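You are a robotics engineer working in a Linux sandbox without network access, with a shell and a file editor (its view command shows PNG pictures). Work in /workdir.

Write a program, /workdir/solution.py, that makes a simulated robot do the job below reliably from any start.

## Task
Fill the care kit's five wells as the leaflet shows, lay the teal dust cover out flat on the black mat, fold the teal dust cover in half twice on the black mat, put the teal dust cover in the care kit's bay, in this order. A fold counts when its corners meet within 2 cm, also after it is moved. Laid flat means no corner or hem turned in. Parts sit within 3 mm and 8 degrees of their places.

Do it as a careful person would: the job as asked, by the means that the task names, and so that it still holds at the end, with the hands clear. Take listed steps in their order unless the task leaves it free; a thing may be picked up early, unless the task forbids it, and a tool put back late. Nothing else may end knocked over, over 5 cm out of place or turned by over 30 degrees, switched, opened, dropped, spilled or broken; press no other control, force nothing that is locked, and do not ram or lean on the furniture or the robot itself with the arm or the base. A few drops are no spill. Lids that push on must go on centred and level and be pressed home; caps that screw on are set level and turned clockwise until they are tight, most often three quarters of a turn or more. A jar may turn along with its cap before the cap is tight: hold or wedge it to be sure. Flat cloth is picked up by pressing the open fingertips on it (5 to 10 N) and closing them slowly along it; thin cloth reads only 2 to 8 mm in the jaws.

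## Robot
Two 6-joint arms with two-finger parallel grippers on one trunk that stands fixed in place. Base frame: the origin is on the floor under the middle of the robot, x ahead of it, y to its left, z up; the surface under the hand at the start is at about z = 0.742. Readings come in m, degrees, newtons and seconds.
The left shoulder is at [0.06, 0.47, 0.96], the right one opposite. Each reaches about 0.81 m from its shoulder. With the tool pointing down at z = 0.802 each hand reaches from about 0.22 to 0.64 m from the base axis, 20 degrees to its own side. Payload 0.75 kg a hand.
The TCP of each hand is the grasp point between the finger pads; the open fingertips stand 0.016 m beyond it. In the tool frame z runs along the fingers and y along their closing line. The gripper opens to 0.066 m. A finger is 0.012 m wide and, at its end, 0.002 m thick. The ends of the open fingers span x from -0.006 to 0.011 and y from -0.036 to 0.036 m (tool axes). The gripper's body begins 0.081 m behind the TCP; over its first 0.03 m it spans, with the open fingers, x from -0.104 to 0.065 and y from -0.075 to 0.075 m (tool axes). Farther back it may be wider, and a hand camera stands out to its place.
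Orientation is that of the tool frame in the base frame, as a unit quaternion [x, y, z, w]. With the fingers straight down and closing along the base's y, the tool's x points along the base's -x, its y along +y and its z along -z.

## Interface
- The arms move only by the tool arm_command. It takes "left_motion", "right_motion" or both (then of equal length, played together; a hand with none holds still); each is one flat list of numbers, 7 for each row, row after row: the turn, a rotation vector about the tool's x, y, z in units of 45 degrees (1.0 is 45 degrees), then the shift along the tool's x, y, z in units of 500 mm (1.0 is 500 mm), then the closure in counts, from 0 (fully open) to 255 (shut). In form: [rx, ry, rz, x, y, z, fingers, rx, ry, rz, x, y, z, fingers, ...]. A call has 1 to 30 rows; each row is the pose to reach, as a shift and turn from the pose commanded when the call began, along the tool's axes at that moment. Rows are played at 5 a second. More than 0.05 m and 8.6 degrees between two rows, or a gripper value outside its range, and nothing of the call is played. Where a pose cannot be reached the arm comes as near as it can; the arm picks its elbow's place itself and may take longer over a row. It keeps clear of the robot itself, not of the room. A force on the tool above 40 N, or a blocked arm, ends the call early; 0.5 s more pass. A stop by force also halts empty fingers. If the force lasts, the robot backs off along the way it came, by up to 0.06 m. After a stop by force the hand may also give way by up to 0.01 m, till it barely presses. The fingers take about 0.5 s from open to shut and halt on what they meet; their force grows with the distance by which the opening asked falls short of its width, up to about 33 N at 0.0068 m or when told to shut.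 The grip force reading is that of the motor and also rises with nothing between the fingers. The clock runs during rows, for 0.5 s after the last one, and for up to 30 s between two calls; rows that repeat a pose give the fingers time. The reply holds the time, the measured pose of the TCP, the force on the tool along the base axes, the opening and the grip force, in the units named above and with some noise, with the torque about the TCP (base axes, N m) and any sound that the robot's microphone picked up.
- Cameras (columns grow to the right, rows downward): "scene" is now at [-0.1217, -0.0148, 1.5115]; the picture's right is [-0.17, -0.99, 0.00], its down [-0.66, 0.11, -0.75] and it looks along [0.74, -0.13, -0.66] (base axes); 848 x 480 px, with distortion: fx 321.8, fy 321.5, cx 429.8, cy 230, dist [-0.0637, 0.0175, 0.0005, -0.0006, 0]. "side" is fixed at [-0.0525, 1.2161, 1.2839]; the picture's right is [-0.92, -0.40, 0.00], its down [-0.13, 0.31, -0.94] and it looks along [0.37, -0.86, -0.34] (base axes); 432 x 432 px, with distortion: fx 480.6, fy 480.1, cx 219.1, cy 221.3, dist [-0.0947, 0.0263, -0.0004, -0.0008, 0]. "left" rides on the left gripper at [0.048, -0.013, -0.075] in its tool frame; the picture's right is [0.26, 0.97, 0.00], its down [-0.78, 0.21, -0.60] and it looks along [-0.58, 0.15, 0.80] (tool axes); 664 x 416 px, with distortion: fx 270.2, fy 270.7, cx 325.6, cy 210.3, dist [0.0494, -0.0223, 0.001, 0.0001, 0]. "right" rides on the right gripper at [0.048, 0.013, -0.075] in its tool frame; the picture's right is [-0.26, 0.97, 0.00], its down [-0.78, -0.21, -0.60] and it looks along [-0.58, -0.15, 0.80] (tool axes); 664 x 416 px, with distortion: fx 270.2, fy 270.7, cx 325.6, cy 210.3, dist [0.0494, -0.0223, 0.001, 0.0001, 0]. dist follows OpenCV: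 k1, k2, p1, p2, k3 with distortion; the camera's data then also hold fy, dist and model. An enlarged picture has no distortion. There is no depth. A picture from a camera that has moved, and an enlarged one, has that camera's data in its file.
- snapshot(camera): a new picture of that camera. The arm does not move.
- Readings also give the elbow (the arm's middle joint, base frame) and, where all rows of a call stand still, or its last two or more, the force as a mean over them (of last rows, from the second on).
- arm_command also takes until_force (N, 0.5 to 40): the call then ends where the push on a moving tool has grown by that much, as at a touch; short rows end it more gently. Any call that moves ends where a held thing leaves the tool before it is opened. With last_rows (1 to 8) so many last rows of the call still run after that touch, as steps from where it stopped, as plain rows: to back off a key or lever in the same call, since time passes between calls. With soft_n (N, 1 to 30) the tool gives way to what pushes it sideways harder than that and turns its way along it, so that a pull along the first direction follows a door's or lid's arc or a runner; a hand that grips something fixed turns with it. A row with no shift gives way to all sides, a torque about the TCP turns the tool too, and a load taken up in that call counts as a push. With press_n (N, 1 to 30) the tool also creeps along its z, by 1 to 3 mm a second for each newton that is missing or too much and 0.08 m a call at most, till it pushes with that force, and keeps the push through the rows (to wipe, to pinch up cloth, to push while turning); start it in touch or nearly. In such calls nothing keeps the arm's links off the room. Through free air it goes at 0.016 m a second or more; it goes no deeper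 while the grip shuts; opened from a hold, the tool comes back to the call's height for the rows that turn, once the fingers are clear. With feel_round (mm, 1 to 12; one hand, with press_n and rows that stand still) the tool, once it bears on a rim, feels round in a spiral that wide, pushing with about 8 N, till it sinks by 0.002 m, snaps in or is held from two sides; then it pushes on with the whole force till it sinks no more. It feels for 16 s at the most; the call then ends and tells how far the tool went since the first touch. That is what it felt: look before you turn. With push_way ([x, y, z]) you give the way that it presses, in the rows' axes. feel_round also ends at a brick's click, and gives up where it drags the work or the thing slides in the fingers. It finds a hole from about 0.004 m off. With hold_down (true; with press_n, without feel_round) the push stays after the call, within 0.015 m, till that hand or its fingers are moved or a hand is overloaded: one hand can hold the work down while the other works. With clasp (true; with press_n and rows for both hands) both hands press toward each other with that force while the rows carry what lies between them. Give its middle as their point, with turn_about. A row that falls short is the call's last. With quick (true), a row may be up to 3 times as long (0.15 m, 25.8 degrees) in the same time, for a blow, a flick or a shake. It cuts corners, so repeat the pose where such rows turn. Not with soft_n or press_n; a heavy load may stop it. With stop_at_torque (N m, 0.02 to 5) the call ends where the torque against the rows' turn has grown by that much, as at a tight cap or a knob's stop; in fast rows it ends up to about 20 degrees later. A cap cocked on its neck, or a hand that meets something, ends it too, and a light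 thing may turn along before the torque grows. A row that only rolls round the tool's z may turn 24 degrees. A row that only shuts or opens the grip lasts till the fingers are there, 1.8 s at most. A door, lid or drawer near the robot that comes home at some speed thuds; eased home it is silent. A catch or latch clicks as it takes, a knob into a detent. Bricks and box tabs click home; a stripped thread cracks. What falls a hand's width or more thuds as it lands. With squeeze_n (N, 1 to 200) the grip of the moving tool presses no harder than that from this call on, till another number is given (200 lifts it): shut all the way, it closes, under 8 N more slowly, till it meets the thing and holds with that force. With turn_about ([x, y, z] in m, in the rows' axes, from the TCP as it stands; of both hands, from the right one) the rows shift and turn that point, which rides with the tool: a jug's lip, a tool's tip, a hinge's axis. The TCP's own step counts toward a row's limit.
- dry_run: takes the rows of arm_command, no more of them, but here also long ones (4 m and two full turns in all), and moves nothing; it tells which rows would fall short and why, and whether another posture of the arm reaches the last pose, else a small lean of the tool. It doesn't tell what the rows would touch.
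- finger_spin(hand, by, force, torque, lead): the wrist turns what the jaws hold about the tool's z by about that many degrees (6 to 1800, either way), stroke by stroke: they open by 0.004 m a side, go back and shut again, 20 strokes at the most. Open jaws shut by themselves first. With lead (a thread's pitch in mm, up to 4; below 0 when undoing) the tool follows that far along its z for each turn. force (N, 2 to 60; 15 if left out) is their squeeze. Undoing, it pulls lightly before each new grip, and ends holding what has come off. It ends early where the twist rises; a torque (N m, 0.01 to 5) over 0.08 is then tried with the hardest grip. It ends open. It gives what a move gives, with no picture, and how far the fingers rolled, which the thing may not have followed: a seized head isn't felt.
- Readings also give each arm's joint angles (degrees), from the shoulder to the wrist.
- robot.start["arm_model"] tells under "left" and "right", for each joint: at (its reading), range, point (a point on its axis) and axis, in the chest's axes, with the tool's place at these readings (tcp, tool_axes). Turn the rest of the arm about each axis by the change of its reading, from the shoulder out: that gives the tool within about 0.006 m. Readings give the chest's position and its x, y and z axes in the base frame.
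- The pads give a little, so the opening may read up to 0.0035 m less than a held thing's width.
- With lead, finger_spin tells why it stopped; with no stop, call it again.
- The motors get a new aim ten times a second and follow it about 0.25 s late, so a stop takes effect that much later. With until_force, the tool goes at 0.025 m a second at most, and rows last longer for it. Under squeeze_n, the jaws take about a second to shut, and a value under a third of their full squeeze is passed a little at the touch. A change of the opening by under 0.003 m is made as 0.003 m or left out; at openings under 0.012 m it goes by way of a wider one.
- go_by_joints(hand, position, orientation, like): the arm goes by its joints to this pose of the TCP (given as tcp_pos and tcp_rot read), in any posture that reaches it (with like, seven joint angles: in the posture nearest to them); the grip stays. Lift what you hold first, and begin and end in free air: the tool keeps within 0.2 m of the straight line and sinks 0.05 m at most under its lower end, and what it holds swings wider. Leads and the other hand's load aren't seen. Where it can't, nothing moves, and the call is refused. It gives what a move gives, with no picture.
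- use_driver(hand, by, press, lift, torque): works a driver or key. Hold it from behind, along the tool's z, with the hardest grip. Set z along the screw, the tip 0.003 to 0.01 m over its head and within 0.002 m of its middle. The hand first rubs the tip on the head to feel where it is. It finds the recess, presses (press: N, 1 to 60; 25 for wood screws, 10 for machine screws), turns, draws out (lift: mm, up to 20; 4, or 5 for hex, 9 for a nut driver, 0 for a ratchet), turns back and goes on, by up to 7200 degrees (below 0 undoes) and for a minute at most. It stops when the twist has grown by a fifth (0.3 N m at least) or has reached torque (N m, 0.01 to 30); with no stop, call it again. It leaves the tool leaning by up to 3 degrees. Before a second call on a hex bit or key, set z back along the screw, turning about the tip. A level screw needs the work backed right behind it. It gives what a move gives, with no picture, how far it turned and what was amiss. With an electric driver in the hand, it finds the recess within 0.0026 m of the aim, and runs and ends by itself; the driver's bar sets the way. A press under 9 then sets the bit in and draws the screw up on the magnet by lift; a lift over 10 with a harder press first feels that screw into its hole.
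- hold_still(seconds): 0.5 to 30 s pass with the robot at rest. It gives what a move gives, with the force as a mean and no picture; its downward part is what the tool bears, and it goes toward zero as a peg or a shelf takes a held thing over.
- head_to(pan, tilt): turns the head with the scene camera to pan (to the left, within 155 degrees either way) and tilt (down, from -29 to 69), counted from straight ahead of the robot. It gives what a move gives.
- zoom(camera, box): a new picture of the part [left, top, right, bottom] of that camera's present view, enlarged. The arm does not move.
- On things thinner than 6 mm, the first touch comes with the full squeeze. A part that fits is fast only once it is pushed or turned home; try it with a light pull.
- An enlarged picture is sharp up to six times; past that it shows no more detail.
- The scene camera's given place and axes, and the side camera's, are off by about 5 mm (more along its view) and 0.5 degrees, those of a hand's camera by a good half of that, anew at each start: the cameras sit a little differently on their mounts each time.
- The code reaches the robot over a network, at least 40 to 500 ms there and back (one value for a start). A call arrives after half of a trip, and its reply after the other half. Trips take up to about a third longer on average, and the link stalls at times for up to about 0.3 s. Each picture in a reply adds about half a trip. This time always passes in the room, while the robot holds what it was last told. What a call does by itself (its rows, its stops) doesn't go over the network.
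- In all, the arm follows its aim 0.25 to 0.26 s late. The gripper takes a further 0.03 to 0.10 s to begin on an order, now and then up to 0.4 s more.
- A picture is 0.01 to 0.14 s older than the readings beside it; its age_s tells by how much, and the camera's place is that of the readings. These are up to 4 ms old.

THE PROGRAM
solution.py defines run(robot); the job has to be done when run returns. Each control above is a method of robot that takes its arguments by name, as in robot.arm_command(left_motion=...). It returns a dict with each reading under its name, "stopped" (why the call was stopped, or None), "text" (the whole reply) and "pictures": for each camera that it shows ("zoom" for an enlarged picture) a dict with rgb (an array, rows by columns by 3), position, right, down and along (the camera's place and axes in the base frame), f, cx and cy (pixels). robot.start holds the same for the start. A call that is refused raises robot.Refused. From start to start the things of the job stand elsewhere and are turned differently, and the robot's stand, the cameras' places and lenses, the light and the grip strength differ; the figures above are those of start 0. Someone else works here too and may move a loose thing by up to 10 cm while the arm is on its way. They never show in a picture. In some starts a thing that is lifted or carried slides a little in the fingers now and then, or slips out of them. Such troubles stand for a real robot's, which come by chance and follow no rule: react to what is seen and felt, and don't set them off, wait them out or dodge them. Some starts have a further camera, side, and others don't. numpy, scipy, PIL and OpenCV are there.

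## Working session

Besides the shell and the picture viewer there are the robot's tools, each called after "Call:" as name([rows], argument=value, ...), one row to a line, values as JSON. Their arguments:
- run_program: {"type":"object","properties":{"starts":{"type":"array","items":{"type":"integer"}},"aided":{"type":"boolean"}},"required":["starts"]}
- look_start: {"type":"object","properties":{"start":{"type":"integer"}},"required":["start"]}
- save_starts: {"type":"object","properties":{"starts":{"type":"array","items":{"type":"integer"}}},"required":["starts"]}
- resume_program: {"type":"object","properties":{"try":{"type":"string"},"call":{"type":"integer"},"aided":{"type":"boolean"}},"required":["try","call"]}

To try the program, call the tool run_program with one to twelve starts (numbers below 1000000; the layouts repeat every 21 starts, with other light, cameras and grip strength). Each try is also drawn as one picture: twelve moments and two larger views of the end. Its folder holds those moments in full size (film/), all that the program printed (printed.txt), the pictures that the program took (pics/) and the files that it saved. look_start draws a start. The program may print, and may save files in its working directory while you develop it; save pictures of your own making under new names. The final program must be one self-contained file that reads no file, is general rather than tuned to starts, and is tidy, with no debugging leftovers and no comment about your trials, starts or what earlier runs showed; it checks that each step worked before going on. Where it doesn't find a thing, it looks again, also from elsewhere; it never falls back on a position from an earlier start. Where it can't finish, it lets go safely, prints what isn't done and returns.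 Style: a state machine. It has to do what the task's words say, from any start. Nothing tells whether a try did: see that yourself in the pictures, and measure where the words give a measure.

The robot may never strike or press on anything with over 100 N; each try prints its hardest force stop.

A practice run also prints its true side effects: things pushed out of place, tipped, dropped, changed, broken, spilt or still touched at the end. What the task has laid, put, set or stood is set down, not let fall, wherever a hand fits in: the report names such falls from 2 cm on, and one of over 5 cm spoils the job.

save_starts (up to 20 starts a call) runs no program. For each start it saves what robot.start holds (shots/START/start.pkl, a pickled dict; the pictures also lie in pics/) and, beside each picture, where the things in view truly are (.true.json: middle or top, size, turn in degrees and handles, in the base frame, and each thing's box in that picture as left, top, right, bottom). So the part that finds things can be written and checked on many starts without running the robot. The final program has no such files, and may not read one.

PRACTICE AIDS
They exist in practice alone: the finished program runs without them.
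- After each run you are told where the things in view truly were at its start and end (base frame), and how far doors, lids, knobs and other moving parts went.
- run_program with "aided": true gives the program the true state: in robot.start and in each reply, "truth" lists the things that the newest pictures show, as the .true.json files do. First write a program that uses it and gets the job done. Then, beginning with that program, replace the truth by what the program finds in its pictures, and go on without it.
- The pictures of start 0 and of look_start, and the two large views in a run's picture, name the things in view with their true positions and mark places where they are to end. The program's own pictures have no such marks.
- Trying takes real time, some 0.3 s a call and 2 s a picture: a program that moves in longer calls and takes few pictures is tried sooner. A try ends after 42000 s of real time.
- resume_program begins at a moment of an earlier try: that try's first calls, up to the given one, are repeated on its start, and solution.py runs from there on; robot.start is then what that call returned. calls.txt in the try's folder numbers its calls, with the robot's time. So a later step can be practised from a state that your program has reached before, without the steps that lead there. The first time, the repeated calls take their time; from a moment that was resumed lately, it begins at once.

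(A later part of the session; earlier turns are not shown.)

```bash
cd /workdir/dev; wc -l p*.py devkit.py; cat p8_job.py
```

```text
   168 p1_base.py
   330 p2_arm.py
   181 p3_survey.py
   138 p4_plan.py
   238 p5_items.py
   165 p6_cloth.py
   119 p7_moves.py
   231 p7_pinch.py
   707 p8_job.py
    12 pk.py
   203 devkit.py
  2492 total

# ---------------------------------------------------------------- the job

ROLL, DIP = 90, 58
STRIP_TURN = 12.0  # the strip lies so far off the x axis that only its near corners overhang the table
OVERHANG = 0.027
# Laying the strip: how far the crease has still to go, and its height.
DRAPE = ((0.2, 0.16), (0.19, 0.143), (0.16, 0.127), (0.115, 0.105), (0.065, 0.072), (0.024, 0.034), (0.007, 0.013), (0.0, 0.007))
# Turning the strip's near half over: way along the strip, height, and share of the half turn.
RAISING = ((0.01, 0.035, 0.03), (0.02, 0.11, 0.2), (0.012, 0.24, 0.36))
LANDING = ((-0.174, 0.17, 0.55), (-0.124, 0.125, 0.68), (-0.074, 0.078, 0.81), (-0.039, 0.042, 0.92), (-0.018, 0.019, 1.0),
           (0.0, 0.009, 1.0))


class Job:
    def __init__(self, robot):
        self.rig = Rig(robot)
        self.mat = None
        self.blocks = []
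        self.holder = None
        self.lays = self.rounds = 0
        self.span = None
        self.cloth = None
        self.missed = []
        self.kit, self.leaflet, self.heap_block = None, [], []
        self.places, self.packed, self.tries = {}, set(), collections.Counter()
        self.number = self.move = self.load = self.direction = None
        self.turner = self.along = self.out = self.tail = None

    def rest_pose(self, name):
        arm = self.rig[name]
        bearing = SIDE[name] * 30
        return at(arm.shoulder[:2] + 0.28 * way(bearing), 1.06), attitude(bearing)

    def survey(self):
        rig = self.rig
        for name in HANDS:
            rig.jump(name, rig[name].posture(*self.rest_pose(name)))
        for pan, tilt in ((0, 48), (-15, 44), (15, 44), (0, 56)):
            rig.turn_head(pan, tilt)
            mat = find_mat(rig.look("scene"))
            if mat is None:
                continue
            camera = rig.enlarge(at(mat.outline(0.04), MAT_Z))
            fitted = fit_head(camera, mat)
            if fitted is not None:
                true, self.mat = fitted
                rig.head_turn, rig.head_shift = camera.axes.T @ true.axes, (true.pos - camera.pos) @ camera.axes
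                rig.head = rig.head.placed(true.axes, true.pos)
                return "calibrate"
        raise Trouble("the black mat is not in sight")

    def calibrate(self):
        rig = self.rig
        for name in HANDS:
            arm, cameras = rig[name], []
            for attempt in range(3):
                for q, _ in lookouts(arm, self.mat, 10 if attempt == 0 else 6, attempt):
                    rig.jump(name, q)
                    cameras.append(rig.look(name))
                misfit = fit_arm(arm, self.mat, cameras)
                if misfit < 0.5:
                    break
            else:
                raise Trouble(f"the {name} arm could not be calibrated")
            print(f"{name} arm calibrated to {misfit:.2f} px")
            rig.jump(name, arm.posture(*self.rest_pose(name)))
        return "next_item"

    def resting(self, names):
        """The rest poses of those of these hands that are elsewhere."""
        return {name: self.rest_pose(name) for name in names if length(self.rig[name].pose[0] - self.rest_pose(name)[0]) > 0.04}

    def park(self, names=HANDS):
        if self.resting(names):
            travel(self.rig, self.resting(names), self.blocks)

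    # ------------------------------------------------------------ filling the wells

    def on_table(self, point):
        x, y = self.mat.local(point)
        return -0.24 < x < 0.42 and abs(y) < 0.7 and all(block.aside(np.asarray(point)) > 0 for block in self.leaflet)

    def base_at(self, point):
        """The height of what would bear a thing here; None off the table."""
        if not self.on_table(point):
            return None
        if self.kit.block.aside(point) < 0:
            return FLOOR_Z if (point[:2] - self.kit.centre) @ self.kit.axes[0] > 0.035 else WELL_Z + 0.002
        return MAT_Z if (abs(self.mat.local(point)) < MAT_HALF).all() else TABLE_Z

    def around(self, number):
        """All that stands on the table, but for this item and the case."""
        return self.leaflet + self.heap_block + [block_of(ITEMS[k], place) for k, place in self.places.items() if k != number]

    def screens(self, kit):
        return [hull_points(ITEMS[k], kit.seat(k), WELL_Z - FLOOR_Z + 0.004) for k in self.packed]

    def see_half(self, side):
        corners = self.mat.place([[x, side * y] for x in (-0.24, 0.27) for y in (-0.1, 0.66)])
        return self.rig.enlarge(np.vstack([at(corners, TABLE_Z), at(corners, TABLE_Z + 0.08)]))

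    def see_kit(self):
        """Finds the case; returns the picture that shows it."""
        for side in (-1, 1, -1):
            camera = self.see_half(side)
            for guess in filter(None, (find_kit(camera, self.on_table), self.kit)):
                kit, shares = fit_kit(camera, guess, self.screens(guess))
                if shares.sum() > 1.2:
                    self.kit = kit
                    hook("kit", self, camera, shares)
                    return camera
        raise Trouble("the care kit is not in sight")

    def seated(self, camera, number):
        item, seat = ITEMS[number], self.kit.seat(number)
        sighting = sight_near(camera, item, seat, 0.0)
        if sighting is None:
            return False
        place, share = fit_place(item, [sighting], seat, np.diag([0.0007, 0.0007, 0.01]))
        hook("seated", self, number, place.foot - seat.foot, share)
        return share > 0.3 and length(place.foot - seat.foot) < 0.007

    def see_table(self):
        """Finds the leaflet, the case, the containers and the heap of the dust cover."""
        self.leaflet = self.leaflet or find_leaflet(self.rig.head, self.mat)
        cameras = [self.see_kit()]
        self.packed = {k for k in range(len(ITEMS)) if self.seated(cameras[0], k)}
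        self.places = {k: self.kit.seat(k) for k in self.packed}
        if len(self.packed) < len(ITEMS):
            cameras.append(self.see_half(1))
            hook("left", self, cameras[1])
            self.see_items(cameras)
            heaps = [find_cloth(camera) for camera in cameras]
            self.heap_block = [Heap(heap) for heap in heaps if heap is not None]
        else:
            self.heap_block = []
        self.blocks = self.around(None) + [self.kit.block]

    def see_items(self, cameras):
        for k in set(range(len(ITEMS))) - set(self.places):
            fits = [fit for fit in (find_item(camera, ITEMS[k], self.base_at) for camera in cameras) if fit]
            if fits:
                self.places[k] = max(fits, key=lambda fit: fit[0])[1]
                hook("found", self, k, fits)

    def next_item(self):
        self.park()
        self.see_table()
        waiting = [k for k in range(len(ITEMS)) if k not in self.packed and self.tries[k] < 7]
        if not waiting:
            self.heap_block = []
            self.blocks = self.around(None) + [self.kit.block]
            return "inspect"
        self.number = waiting[0]
        self.tries[self.number] += 1
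        return "plan_item" if self.number in self.places else "search"

    def search(self):
        """Looks for a container with the hand cameras, from above."""
        rig, (x, y) = self.rig, self.mat.centre
        for name, spot in (("left", (x - 0.1, y + 0.45)), ("left", (x + 0.05, y + 0.3)), ("left", (x, max(y, 0.0))),
                           ("right", (x, min(y, 0.0))), ("right", (x - 0.05, y - 0.4))):
            goal = leaned(rig[name], at(spot, 0.98), attitude(rig[name].bearing(spot), -10))
            travel(rig, {name: goal, **self.resting([OTHER[name]])}, self.blocks, FULL_OPENING)
            self.see_items([rig.look(name)])
            if self.number in self.places:
                return "plan_item"
        self.tries[self.number] += 3
        raise Trouble(f"the {ITEMS[self.number].name} is not in sight")

    def free_spots(self, item, blocks, cost):
        """Level places with room round them, the cheapest first."""
        spots = Grid(self.mat.centre - [0.17, 0.25], self.mat.centre + [0.14, 0.58], 0.02).xy.reshape(-1, 2)
        room = np.min([block.aside(spots) for block in blocks], 0) - item.radius
        edge = abs((abs(self.mat.local(spots)) - MAT_HALF).max(1)) - item.radius
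        costs = np.where((room > 0.025) & (edge > 0.006), cost(spots) + 40 * np.maximum(0.07 - room, 0), np.inf)
        return [at(spots[k], self.base_at(spots[k])) for k in np.argsort(costs)[:24] if costs[k] < np.inf]

    def moves(self):
        """Ways to get the container into its well or nearer to that, the most direct first."""
        item, place, seat = ITEMS[self.number], self.places[self.number], self.kit.seat(self.number)
        arms, others = list(self.rig.arms.values()), self.around(self.number)
        blocks = others + [self.kit.block] * bool(self.kit.block.aside(middle_of(item, place)) > 0)

        def stretch(spots):
            return sum(40 * np.maximum(length(spots - arm.shoulder[:2]) - 0.55, 0) for arm in arms) + 8 * abs(spots[:, 0] - 0.38)

        if stands(place):
            yield plan_move(arms, item, place, seat, others, True)
        for spot in self.free_spots(item, others + [self.kit.block], stretch):
            move = length(spot - place.foot) > 0.03 and plan_move(arms, item, place, Place(spot, UP), blocks)
            if move and plan_move(arms, item, move.goal, seat, others, True):
                yield move
        near = self.free_spots(item, others + [self.kit.block],
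                               lambda spots: 10 * length(spots - [0.38, np.clip(place.foot[1], -0.35, 0.45)]))[::3]
        for spot in near:
            yield plan_move(arms, item, place, Place(spot, UP), blocks)
        for spot, arm in itertools.product(near, arms):
            yield plan_move([arm], item, place, lying(item, spot, arm.bearing(spot) + 180, spot[2]), blocks)

    def plan_item(self):
        self.move = next(filter(None, self.moves()), None)
        if self.move is None:
            self.tries[self.number] += 3
            raise Trouble(f"no hand can take the {ITEMS[self.number].name} where it is")
        hook("plan", self)
        return "grasp"

    def grasp(self):
        """Looks at the container again from just above, and takes it."""
        rig, move, item, place = self.rig, self.move, ITEMS[self.number], self.places[self.number]
        name, arm, opening = move.name, rig[move.name], clear_opening(item)
        upright_on_base = place.axis[2] > 0.999 and self.kit.block.aside(place.foot) > 0
        sightings = [] if upright_on_base else [sight_near(rig.enlarge(hull_points(item, place), 12), item, place, 0.01)]
        above = block_of(item, place).top + (0.015 if upright_on_base else 0.06)
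        hover = lifted(arm, grip_pose(place, move.take, move.height, move.depth), above)
        self.blocks = self.around(None) + [self.kit.block]
        travel(rig, {name: hover, **self.resting([OTHER[name]])}, self.blocks, opening, 0.87)
        camera = rig.look(name)
        sightings.append(sight_near(camera, item, place, 0.01 if upright_on_base else 0.05))
        if None in sightings:
            raise Trouble(f"the {item.name} is no longer where it was")
        if upright_on_base:
            seen, share = fit_place(item, sightings, place, 0.01 * np.eye(3)[:2])
        else:
            seen, share = fit_place(item, sightings, place, 0.02 * np.eye(3), 15 * np.eye(3))
        hook("grasp", self, camera, place, seen, share)
        if share < 0.3:
            raise Trouble(f"the {item.name} does not stand as it did")
        self.places[self.number] = seen
        if length(middle_of(item, seen) - middle_of(item, place)) > 0.01 or seen.axis @ place.axis < 0.985:
            self.tries[self.number] += 1
            return "plan_item" if self.tries[self.number] < 7 else "next_item"
        pose = grip_pose(seen, swing_onto(place.axis, seen.axis) @ move.take, move.height, move.depth)
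        if not rig.move({name: [pose]}, 0.08):
            raise Trouble(f"the hand was stopped at the {item.name}")
        rig.settle({name: pose}, 0.0012, 2)
        for _ in range(2):
            if rig.jaws([name], 0.0, squeeze_n=SQUEEZE):
                break
        if not grips(arm, item):
            self.release(opening)
            raise Slip(f"the fingers missed the {item.name}")
        camera = rig.look(name)
        sighting = sight_near(camera, item, seen, 0.005)
        if upright_on_base and sighting is not None:
            seen = fit_place(item, [sighting], seen, 0.0004 * np.eye(3)[:2])[0]
        self.load = Load(arm, item, seen, camera)
        hook("held", self, camera)
        return "deliver"

    def bring(self, place, axes):
        """Carries the load to this place in the air."""
        load, name = self.load, self.move.name
        goal = load.pose_for(place, axes)
        goal = leaned(load.arm, goal[0] + goal[1] @ TIP, goal[1], 0.587)
        lowest = load.arm.tip[2] + 0.025
        postures = route(self.rig, {name: goal}, self.around(self.number) + [self.kit.block],
                         lowest + np.arange(0, 0.17, 0.02), load.points)
        carry_along(self.rig, postures)
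        if not load.held():
            raise Slip(f"the {load.item.name} has slipped")
        self.rig.arrive(postures)

    def deliver(self):
        """Carries the container to just above its goal, and looks how it sits in the hand."""
        move, load = self.move, self.load
        goal = self.kit.seat(self.number, WELL_Z + 0.032) if move.packs else Place(move.goal.foot + 0.02 * UP, move.goal.axis)
        self.bring(goal, move.put)
        camera = self.rig.look(move.name)
        hook("over", self, camera)
        load.review(camera)
        if not move.packs:
            return "set_down"
        grown = load.item._replace(radius=load.item.radius + 0.0015)
        kit, shares = fit_kit(camera, self.kit, self.screens(self.kit) + [hull_points(grown, load.place, -0.002)])
        hook("wells", self, kit, shares)
        if shares[self.number] > 0.4 or shares.sum() > 0.8:
            self.kit = kit
            return "insert"
        self.tries[self.number] += 1
        self.bring(Place(self.places[self.number].foot + 0.02 * UP, UP), move.take)
        self.move = move._replace(goal=self.places[self.number], put=move.take, packs=False)
        return "set_down"

    def lower(self, place, rows):
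        """Takes the load on to a place just below; returns by how much it stays above it."""
        rig, name = self.rig, self.move.name
        rig.send({name: rig.creep(name, self.load.pose_for(place, self.move.put), rows)})
        hook("lowered", self, place)
        if not self.load.held():
            raise Slip(f"the {self.load.item.name} has slipped")
        return self.load.place.foot[2] - place.foot[2]
< truncated lines 307-462 >
...    rig.wait(1.0)
        carry(rig, {name: [upright(arm, at(spot + direction * out, z), arm.bearing(spot))
                           for out, z in ((0.1, 1.2), (0.22, 1.09), (0.33, 0.99), (0.44, 0.95))]})
        self.direction = direction
        return "take_tail"

    def tail_of(self, cloth):
        tip = min(cloth.tips, key=lambda tip: tip.point @ self.direction)
        outermost = cloth.points[np.argmin(cloth.points @ self.direction)]
        return tip if (tip.point - outermost) @ self.direction < 0.015 else cloth.tip_at(outermost)

    def take_tail(self):
        """The other hand takes the end that trailed last; if it cannot, that end is to be picked up afresh."""
        rig, other = self.rig, OTHER[self.holder]
        for _ in range(3):
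            cloth = self.see_cloth("tail")
            tail = self.tail_of(cloth)
            print("tail", tail, "reach", length(at(tail.point, MAT_Z) - rig[self.holder].tip))
            plan = plan_tip_pinch(rig[other], cloth, tail, self.blocks, rig[self.holder].tip)
            if plan is None or between_hands(plan.pose(), rig[self.holder].pose) < 0.03:
                break
            if pinch(rig, {other: plan}, self.blocks):
                self.span = DIAGONAL_SPAN
                return "lay_out"
            let_go(rig, {other: -self.direction})
            self.park([other])
        self.heap(tail.point + 0.28 * self.direction)
        return "inspect"

    def heap(self, place):
        """Sets what the holding hand has down on the mat."""
        name, self.holder = self.holder, None
        arm = self.rig[name]
        place = self.mat.place(np.clip(self.mat.local(place), 0.07 - MAT_HALF, MAT_HALF - 0.07))
        carry(self.rig, {name: [upright(arm, at(place, MAT_Z + 0.04), azimuth_of(arm.pose[1]))]}, 0.16)
        let_go(self.rig, {name: np.zeros(2)}, 0.04)

    def carry_pair(self, steps, speed=0.13):
        """Both hands, pointing toward each other, through steps of (x, y, z, distance between them, dip, roll)."""
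        carry(self.rig, {name: [pointing_in(self.rig[name], [x, y + SIDE[name] * apart / 2, z], dip, roll - 90)
                                for x, y, z, apart, dip, roll in steps] for name in HANDS}, speed)

    def lay_out(self):
        """Draws the cloth taut between the hands, lets it down before the table, and trails it over the edge onto the mat.

        Held by a long hem, it lands flat; held by opposite corners, it lands with a long hem on top.
        """
        rig, (x, y) = self.rig, self.mat.centre + [0, self.span / 2 - 0.206]
        left, right = (rig[name].tip for name in HANDS)
        middle, apart = (left + right) / 2, min(length(left - right), self.span - 0.01)
        self.carry_pair([(middle[0] / 2 + 0.19, (middle[1] + y) / 2, 0.99, apart, 75, 0), (x - 0.13, y, 1.1, apart, 65, 0),
                         (x - 0.21, y, 1.1, apart, 62, 0)])
        while apart < self.span:
            apart = min(apart + 0.02, self.span)
            self.carry_pair([(x - 0.21, y, 1.1, apart, 62, 0)], 0.05)
            reached = length(rig["left"].tip - rig["right"].tip)
            print("   stretch", round(apart, 3), round(reached, 4), rig["left"].force, rig["right"].force)
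            if reached < apart - 0.006:
                apart = reached - 0.005
                break
        self.carry_pair([(x - 0.275, y, 1.08, apart, 62, 0), (x - 0.275, y, 1.01, apart, 62, 0)])
        hook("hung", self)
        short, roll = (0.0, ROLL) if self.span == HEM_SPAN else (0.04, 0)
        self.carry_pair([(x + ahead - short * share, y, z, apart, dip, roll * share) for ahead, z, dip, share in (
            (-0.18, 0.95, 60, 0.15), (-0.08, 0.865, 60, 0.4), (0.02, 0.8, 60, 0.7), (0.075, 0.77, DIP, 0.9), (0.103, 0.757, DIP, 1),
            (0.112, 0.752, DIP, 1))], 0.11)
        hook("laid", self)
        draw_out(rig, HANDS)
        return "inspect"

    # ------------------------------------------------------------ folding and stowing

    def see_folded(self, size, tag):
        """The cloth's outline, which has to be about a rectangle of this size."""
        self.park()
        cloth = self.see_cloth(tag)
        sides = cloth.rectangle()[2]
        if abs(sides - size).max() > 0.07 or not 0.75 < cloth.area / size.prod() < 1.45:
            raise Trouble("the dust cover has come out of its fold")
        return cloth

    def take_best(self, options):
        """Pinches in the best of these ways that keeps the hands apart; returns the pinches, or None after a miss."""
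        choices = sorted(itertools.product(*options.values()), key=lambda plans: sum(plan.cost for plan in plans))
        for plans in choices:
            if len(plans) == 1 or between_hands(plans[0].pose(), plans[1].pose(), plans[0].opening) > 0.02:
                pinches = dict(zip(options, plans))
                return pinches if self.take(pinches) else None
        raise Trouble("the hands cannot pinch the dust cover where it lies")

    def smooth(self):
        """Presses down the corners, which curl where they were pinched."""
        corners = self.cloth.hem_corners()
        spots = corners + 0.013 * (unit(np.roll(corners, 1, 0) - corners) + unit(np.roll(corners, -1, 0) - corners)) / math.sqrt(2)
        dab(self.rig, {"left": spots[1], "right": spots[2]}, self.blocks)
        dab(self.rig, {"left": spots[0], "right": spots[3]})
        hook("stage", self, "smoothed")
        return "fold_once"

    def fold_once(self):
        """Both hands pinch up the line midway between the long hems, and lay the hanging halves down as one strip.

        The strip runs away from the robot, with its hems toward the hand that is to turn its near corners over.
        """
        rig, cloth = self.rig, self.cloth
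        self.turner = "left" if self.mat.centre[1] > 0 else "right"
        side, box, corners, options = SIDE[self.turner], cloth.box(), cloth.corners(), {}
        across, along = unit(box[1] - box[0]), unit(box[0] - box[3])
        for name, ends in zip(HANDS, (corners[:2], corners[:1:-1])):
            out = SIDE[name] * along
            hems = [cloth.edge(end - 0.06 * out, sign * across) for end, sign in zip(ends, (-1, 1))]
            bias = 0.001 if name == self.turner else 0.0  # the half that comes to lie on top gains in width
            middle = cloth.edge(np.mean(hems, 0) + 0.06 * out + bias * across, out)
            plans = pinch_options(rig[name], middle - 0.014 * out, heading(across), 0.052, (1, 1), 0, self.blocks)
            options[name] = [plan for plan in plans if wrap(plan.azimuth) * side > 0]
        pinches = self.take_best(options)
        if pinches is None:
            return "inspect"
        hook("stage", self, "ridge")
        crease = pinches[self.turner].point - pinches[OTHER[self.turner]].point
        self.along = way(side * STRIP_TURN)
        self.out = side * normal_of(self.along)
        start, turn = (rig["left"].tip + rig["right"].tip)[:2] / 2, side * STRIP_TURN - heading(crease)
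        goal = [self.mat.centre[0] - TABLE_EDGE - OVERHANG, 0.15 * side] - 0.143 * self.out + (0.016 + length(crease) / 2) * self.along
        carry(rig, held_path(rig, pinches, [(start, 0.1, 0)]), 0.1)
        hook("half", self)
        for plan in pinches.values():
            plan.tilt = 0
        carry(rig, held_path(rig, pinches, [(start, 0.18, 0), ((start + goal) / 2 + 0.09 * self.out, 0.18, turn / 2),
                                            (goal + 0.2 * self.out, 0.175, turn)]), 0.11)
        rig.wait(0.6)
        hook("stage", self, "hanging")
        carry(rig, held_path(rig, pinches, [(goal + left * self.out, rise, turn) for left, rise in DRAPE]), 0.08)
        hook("stage", self, "strip")
        let_go(rig, {self.turner: -self.out}, 0.04)
        return "take_corner"

    def see_corner(self, near, along, tag):
        """The strip's outer corner near this point, at the end that faces this way."""
        view = [near + ahead * along + aside * self.out for ahead in (-0.12, 0.06) for aside in (-0.19, 0.06)]
        camera = self.rig.enlarge(at(view, MAT_Z))
        cloth = find_cloth(camera, MAT_Z + 0.003)
        if cloth is None:
            raise Trouble("the dust cover is not in sight")
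        corner = cloth.outer_corner(near, along, self.out)
        hook("corner", self, camera, tag, near, corner)
        return corner

    def take_corner(self):
        """One hand keeps its pinch on the crease; the other slips a finger under the two overhanging corners and grips them."""
        rig, name, side, opening = self.rig, self.turner, SIDE[self.turner], 0.05
        holder, aside = rig[OTHER[name]], np.array([0.0, 0.055 * side])
        corner = self.see_corner(holder.tip[:2] - 0.016 * self.along + 0.145 * self.out, -self.along, "near")
        grip = corner + 0.026 * self.along - 0.032 * self.out
        under = np.array([self.mat.centre[0] - TABLE_EDGE - 0.021, grip[1]])
        carry(rig, {holder.name: [tip_pose(holder.tip, rot(at(self.along, 0.0) * side * math.radians(16)) @ holder.pose[1])]})
        travel(rig, {name: flat_pose(at(under + aside, MAT_Z + 0.03), flat_axes(side, -110, 53), opening)}, self.blocks, opening)
        hook("eye", self, name, "eye")
        for direction in range(-105, -130, -4):
            axes, low = flat_axes(side, direction, 53), MAT_Z - 0.018 - 0.0003 * (direction + 105)
            way_in = rig.trace({name: [flat_pose(at(spot, z), axes, opening) for spot, z in (
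                (under + aside, MAT_Z + 0.02), (under + aside, low), (under, low), ((under + grip) / 2, MAT_Z - 0.004),
                (grip, MAT_Z + 0.002))]}, 0.05, 36)
            if rig.allows(name, way_in[name]):
                break
        hook("note", "direction", direction)
        if not rig.follow(way_in):
            raise Trouble(f"the hand was stopped at the table's edge: {rig.stopped}")
        hook("eye", self, name, "under")
        rig.move({name: [flat_pose(at(grip, MAT_Z + 0.004), axes, 0.0)]}, 0.03, opening=0.0)
        rig.jaws([name], 0.0)
        hook("eye", self, name, "shut")
        if not holds(rig[name]):
            raise Slip("the fingers missed the dust cover's corners")
        return "fold_twice"

    def fold_twice(self):
        """Both hands turn the strip's near half over like a page, and set its corners on the far ones."""
        rig, name, side, along, out = self.rig, self.turner, SIDE[self.turner], self.along, self.out
        turner, holder = rig[name], rig[OTHER[name]]
        start, azimuth, direction = holder.tip[:2], azimuth_of(holder.pose[1]), side * heading(turner.pose[1][:, 2])
        apart = (turner.tip[:2] - start) @ out

        def turn_page(steps, speed):
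            paths = {holder.name: [], name: []}
            for spot, rise, share in steps:
                lean = rot(at(along, 0.0) * side * math.radians(np.interp(share, [0, 0.5, 1], [16, 35, 12])))
                tip = at(spot, MAT_Z + rise + np.interp(share, [0.7, 1], [0, 0.013]))
                paths[holder.name].append(leaned(holder, tip, lean @ attitude(azimuth - side * min(108, 135 * share)), 0.585))
                axes = flat_axes(side, direction + (-62 - direction) * share, 53 - 8 * share, 180 * share)
                paths[name].append(leaned(turner, at(spot + (apart + 0.004 * share) * out, MAT_Z + rise), axes, 0.585))
            carry(rig, paths, speed)

        turn_page([(start + ahead * along - 0.09 * rise * out, rise, share) for ahead, rise, share in RAISING], 0.1)
        self.tail = self.see_corner(start + 0.3 * along + 0.145 * out, along, "tail")
        goal = self.tail - 0.018 * along - (0.017 + apart) * out
        turn_page([(goal + ahead * along, rise, share) for ahead, rise, share in LANDING], 0.085)
        hook("eye", self, name, "landed")
        tip, axes = turner.tip, turner.pose[1]
        back = -at(unit(axes[:2, 2]), 0.0)
        rig.move({name: [flat_pose(tip, axes, 0.016)]}, 0.02, opening=0.016)
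        rig.move({name: [flat_pose(tip + 0.035 * back, axes, 0.016), flat_pose(tip + 0.05 * back + 0.05 * UP, axes, 0.016)]}, 0.05)
        rig.move({name: [tip_pose(tip + 0.08 * back + 0.14 * UP, flat_axes(side, -70, 65, 110))]})
        self.park([name])
        return "trim"

    def trim(self):
        """The hand on the crease draws the upper half in, till its hems lie over the lower ones."""
        rig, holder = self.rig, self.rig[OTHER[self.turner]]
        for _ in range(4):
            excess = (self.see_corner(self.tail, self.along, "top") - self.tail) @ self.out
            if excess < 0.0035:
                break
            carry(rig, {holder.name: [leaned(holder, holder.tip - at(min(excess, 0.015) * self.out, 0.0), holder.pose[1], 0.588)]}, 0.03)
        let_go(rig, {holder.name: -self.out}, 0.04)
        return "stow"

    def stow(self):
        """The right hand takes the packet by its spine and trails it low over the case's rim, so that the corners stay stacked."""
        rig, cloth, opening = self.rig, self.see_folded(PACKET, "packet"), 0.035
        hook("stack", self, "mat")
        self.see_kit()
        middle, out, sides = cloth.rectangle()
        out = -out * np.sign(out[0])
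        near = middle + out * (sides[1] / 2 - 0.04)
        near = np.mean([cloth.edge(near + side * sides[0] / 2, side) for side in (normal_of(out), -normal_of(out))], 0)
        spot = cloth.edge(near + 0.03 * out, out)
        jaw_way = max(heading(out) % 360, rig["right"].bearing(spot) + 127)
        plans = pinch_options(rig["right"], spot - way(jaw_way) * (opening / 2 - 0.008), jaw_way, opening, (4, 0), -1, self.blocks)
        pinches = self.take_best({"right": (plan for plan in plans if wrap(plan.azimuth) < 0)})
        if pinches is None:
            return "stow"
        hook("stage", self, "scooped")
        spot, turn, (x, y) = pinches["right"].shut() + 0.04 * out, 270 - jaw_way, self.kit.bay - [0.025, 0]
        steps = [(spot, 0.03, 0)]
        for share in (0.25, 0.5, 0.75, 1.0):
            spot = spot + 0.035 * way(heading(out) + (270 - heading(out) % 360) * (1.1 * share + 0.2))
            steps.append((spot, 0.03 + 0.04 * share, turn * share))
        steps += [([x, y + aside], rise, turn) for aside, rise in
                  ((0.17, 0.07), (-0.03, 0.07), (-0.07, 0.048), (-0.088, 0.025), (-0.092, 0.008))]
        carry(rig, held_path(rig, pinches, steps), 0.09)
        hook("stage", self, "laid")
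        let_go(rig, {"right": np.zeros(2)}, 0.025)
        self.park()
        hook("bay", self)
        hook("stack", self, "bay")
        return None

    def recover(self):
        """After a slip: sets down what a hand still holds, and looks afresh."""
        held = [name for name in HANDS if holds(self.rig[name])]
        if len(held) == 1:
            self.holder = held[0]
            let_go(self.rig, {OTHER[held[0]]: np.zeros(2)})
            self.park([OTHER[held[0]]])
            return "trail"
        self.put_down(HANDS)
        return "inspect"
```

```bash
cd /workdir/dev; sed -n 305,466p p8_job.py
```

```text
                break
        seen = self.load.place
        self.places[self.number] = Place(at(seen.foot, goal.foot[2]), goal.axis)
        self.release(clear_opening(ITEMS[self.number]))
        return "plan_item" if stands(goal) and self.tries[self.number] == 1 else "next_item"

    def feel_for_well(self):
        """Lets the foot of the load circle on the rim till it sinks; True if it has."""
        rig, load, name = self.rig, self.load, self.move.name
        rig.move({name: [load.arm.pose]})
        rig.send({name: [np.r_[load.arm.aim, load.arm.grip]] * 3}, press_n=9, feel_round=4, push_way=(-load.axis).tolist())
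        load.arm.aim, load.arm.adrift = load.arm.q - load.arm.play(load.arm.q)[0], True
        hook("felt", self)
        return not load.review(rig.look(name)) and load.place.foot[2] < WELL_Z - 0.003

    def insert(self):
        """Lowers the container into its well, feeling for it if it meets the rim, and presses it home."""
        rig, number, load, name = self.rig, self.number, self.load, self.move.name
        for height, rows in ((0.015, 3), (0.007, 2)):
            self.lower(self.kit.seat(number, WELL_Z + height), rows)
        rig.settle({name: load.pose_for(self.kit.seat(number, WELL_Z + 0.005), self.move.put)}, 0.0008, 2)
        blocked = any(self.lower(self.kit.seat(number, WELL_Z - depth), 2) > 0.0027 for depth in (0.0, 0.0035, 0.008))
        if not blocked or self.feel_for_well():
            for depth in (0.002, 0.005):
                if self.lower(Place(at(load.place.foot, FLOOR_Z - depth), UP), 3) > 0.002:
                    break
            camera = rig.look(name)
            hook("home", self, camera)
            if not load.review(camera) and load.place.foot[2] < FLOOR_Z + 0.012:
                self.places[number] = self.kit.seat(number)
                self.packed.add(number)
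                self.release(clear_opening(load.item, True))
                self.blocks = self.around(None) + [self.kit.block]
                return "next_item"
        self.tries[number] += 1
        if self.tries[number] >= 7:
            raise Trouble(f"the {load.item.name} does not go into its well")
        return "deliver"

    def recover_item(self):
        """Puts back what the hand still holds, and starts on the container afresh."""
        if self.load is not None and self.load.held():
            place = self.places[self.number]
            self.bring(Place(place.foot + 0.02 * UP, place.axis), self.move.take)
            self.move = self.move._replace(goal=place, put=self.move.take, packs=False)
            self.set_down()
        elif self.load is not None:
            self.release(clear_opening(self.load.item))
            self.rig.wait(2.0)
        return "next_item"

    # ------------------------------------------------------------ spreading the cloth

    def see_cloth(self, tag):
        for grow in ((0.04, 0.08), (0.2, 0.45)):
            camera = self.rig.enlarge(at(self.mat.place((MAT_HALF + grow) * [[-1, -1], [1, -1], [1, 1], [-1, 1]]), MAT_Z))
            self.cloth = find_cloth(camera)
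            hook("see", self, camera, tag)
            if self.cloth is not None and (self.holder or not self.cloth.cut_off):
                break
        if self.cloth is None:
            raise Trouble("the dust cover is not in sight")
        return self.cloth

    def lies_flat(self, cloth):
        """True if the silhouette is the whole rectangle, on the mat and with four sharp corners."""
        if cloth.area < 0.985 * CLOTH.prod():
            return False
        corners, tips = cloth.hem_corners(), cloth.corners()
        sides = length(corners - np.roll(corners, -1, 0)) - np.tile(CLOTH, 2)
        blunt = ((corners - tips) * unit(corners - cloth.centre)).sum(1)
        print("flat?", round(cloth.area / CLOTH.prod(), 3), sides.round(3), blunt.round(3), abs(self.mat.local(tips)).max(0).round(3))
        return sides.min() > -0.025 and blunt.max() < 0.0115 and (abs(self.mat.local(tips)) < MAT_HALF).all()

    def inspect(self):
        self.holder = None
        self.park()
        cloth = self.see_cloth("inspect")
        if self.lies_flat(cloth):
            return "smooth"
        self.rounds += 1
        hems = cloth.long_hems()
        print("hems", [round(hem[0], 2) for hem in hems])
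        for doubt, *tips in hems:
            pinches = doubt < min(1.5, hems[0][0] + 0.12) and self.lays < 5 and self.plan_pair(cloth, tips)
            if pinches:
                self.lays += 1
                if not self.take(pinches):
                    return "inspect"
                self.span = HEM_SPAN
                return "lay_out"
        self.lays = 0
        return "pick_up"

    def plan_pair(self, cloth, tips):
        """Pinches for the left and the right hand at these two tips, or None."""
        pinches = {}
        for name, tip, other in zip(HANDS, tips, tips[::-1]):
            pinches[name] = plan_tip_pinch(self.rig[name], cloth, tip, self.blocks, other.point)
        if None in pinches.values():
            return None
        gap = between_hands(*(plan.pose() for plan in pinches.values()))
        return pinches if gap > 0.02 else None

    def take(self, pinches):
        """Pinches the cloth; unless every hand gets hold of it, they all put it down again."""
        if len(pinch(self.rig, pinches, self.blocks)) == len(pinches):
            self.missed = []
            return True
        print("a pinch missed the dust cover")
        self.missed += [plan.point for plan in pinches.values()]
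        self.put_down(pinches)
        return False

    def put_down(self, names):
        rig = self.rig
        held = [name for name in names if holds(rig[name])]
        if held:
            rig.move({name: [leaned(rig[name], at(rig[name].tip, MAT_Z + 0.012), rig[name].pose[1], 0.585)] for name in held}, 0.1)
        let_go(rig, dict.fromkeys(names, np.zeros(2)))

    def pick_up(self):
        """Takes the tip that looks most like a corner."""
        cloth, options = self.cloth, []
        for tip, name in itertools.product(cloth.tips, HANDS):
            plan = plan_tip_pinch(self.rig[name], cloth, tip, self.blocks)
            if plan:
                missed = sum(length(point - plan.point) < 0.03 for point in self.missed)
                options.append((max(tip.angle, 100) / 20 + 10 * tip.clutter + 0.3 * plan.cost + missed, name, plan))
        if not options:
            raise Trouble("no hand can pinch the dust cover where it lies")
        _, name, plan = min(options, key=lambda option: option[0])
        if not self.take({name: plan}):
            return "inspect"
        self.holder = name
        return "trail"

    def trail(self):
        """Lets the cloth hang from one hand and trails it over the mat: what hung lowest is a corner."""
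        rig, name = self.rig, self.holder
        arm, side, middle = rig[name], SIDE[name], self.mat.centre
        spot, direction = np.array([middle[0] - 0.1, np.clip(-0.16 * side, middle[1] - 0.17, middle[1] + 0.17)]), way(72 * side)
        azimuth, tip = azimuth_of(arm.pose[1]), arm.tip
        carry(rig, {name: [upright(arm, tip + 0.12 * UP, azimuth), upright(arm, at((tip[:2] + spot) / 2, 1.1), azimuth),
                           upright(arm, at(spot, 1.27), arm.bearing(spot))]}, 0.18)
        rig.wait(1.0)
        carry(rig, {name: [upright(arm, at(spot + direction * out, z), arm.bearing(spot))
                           for out, z in ((0.1, 1.2), (0.22, 1.09), (0.33, 0.99), (0.44, 0.95))]})
        self.direction = direction
        return "take_tail"

    def tail_of(self, cloth):
        tip = min(cloth.tips, key=lambda tip: tip.point @ self.direction)
        outermost = cloth.points[np.argmin(cloth.points @ self.direction)]
        return tip if (tip.point - outermost) @ self.direction < 0.015 else cloth.tip_at(outermost)

    def take_tail(self):
        """The other hand takes the end that trailed last; if it cannot, that end is to be picked up afresh."""
        rig, other = self.rig, OTHER[self.holder]
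        for _ in range(3):
            cloth = self.see_cloth("tail")
            tail = self.tail_of(cloth)
```

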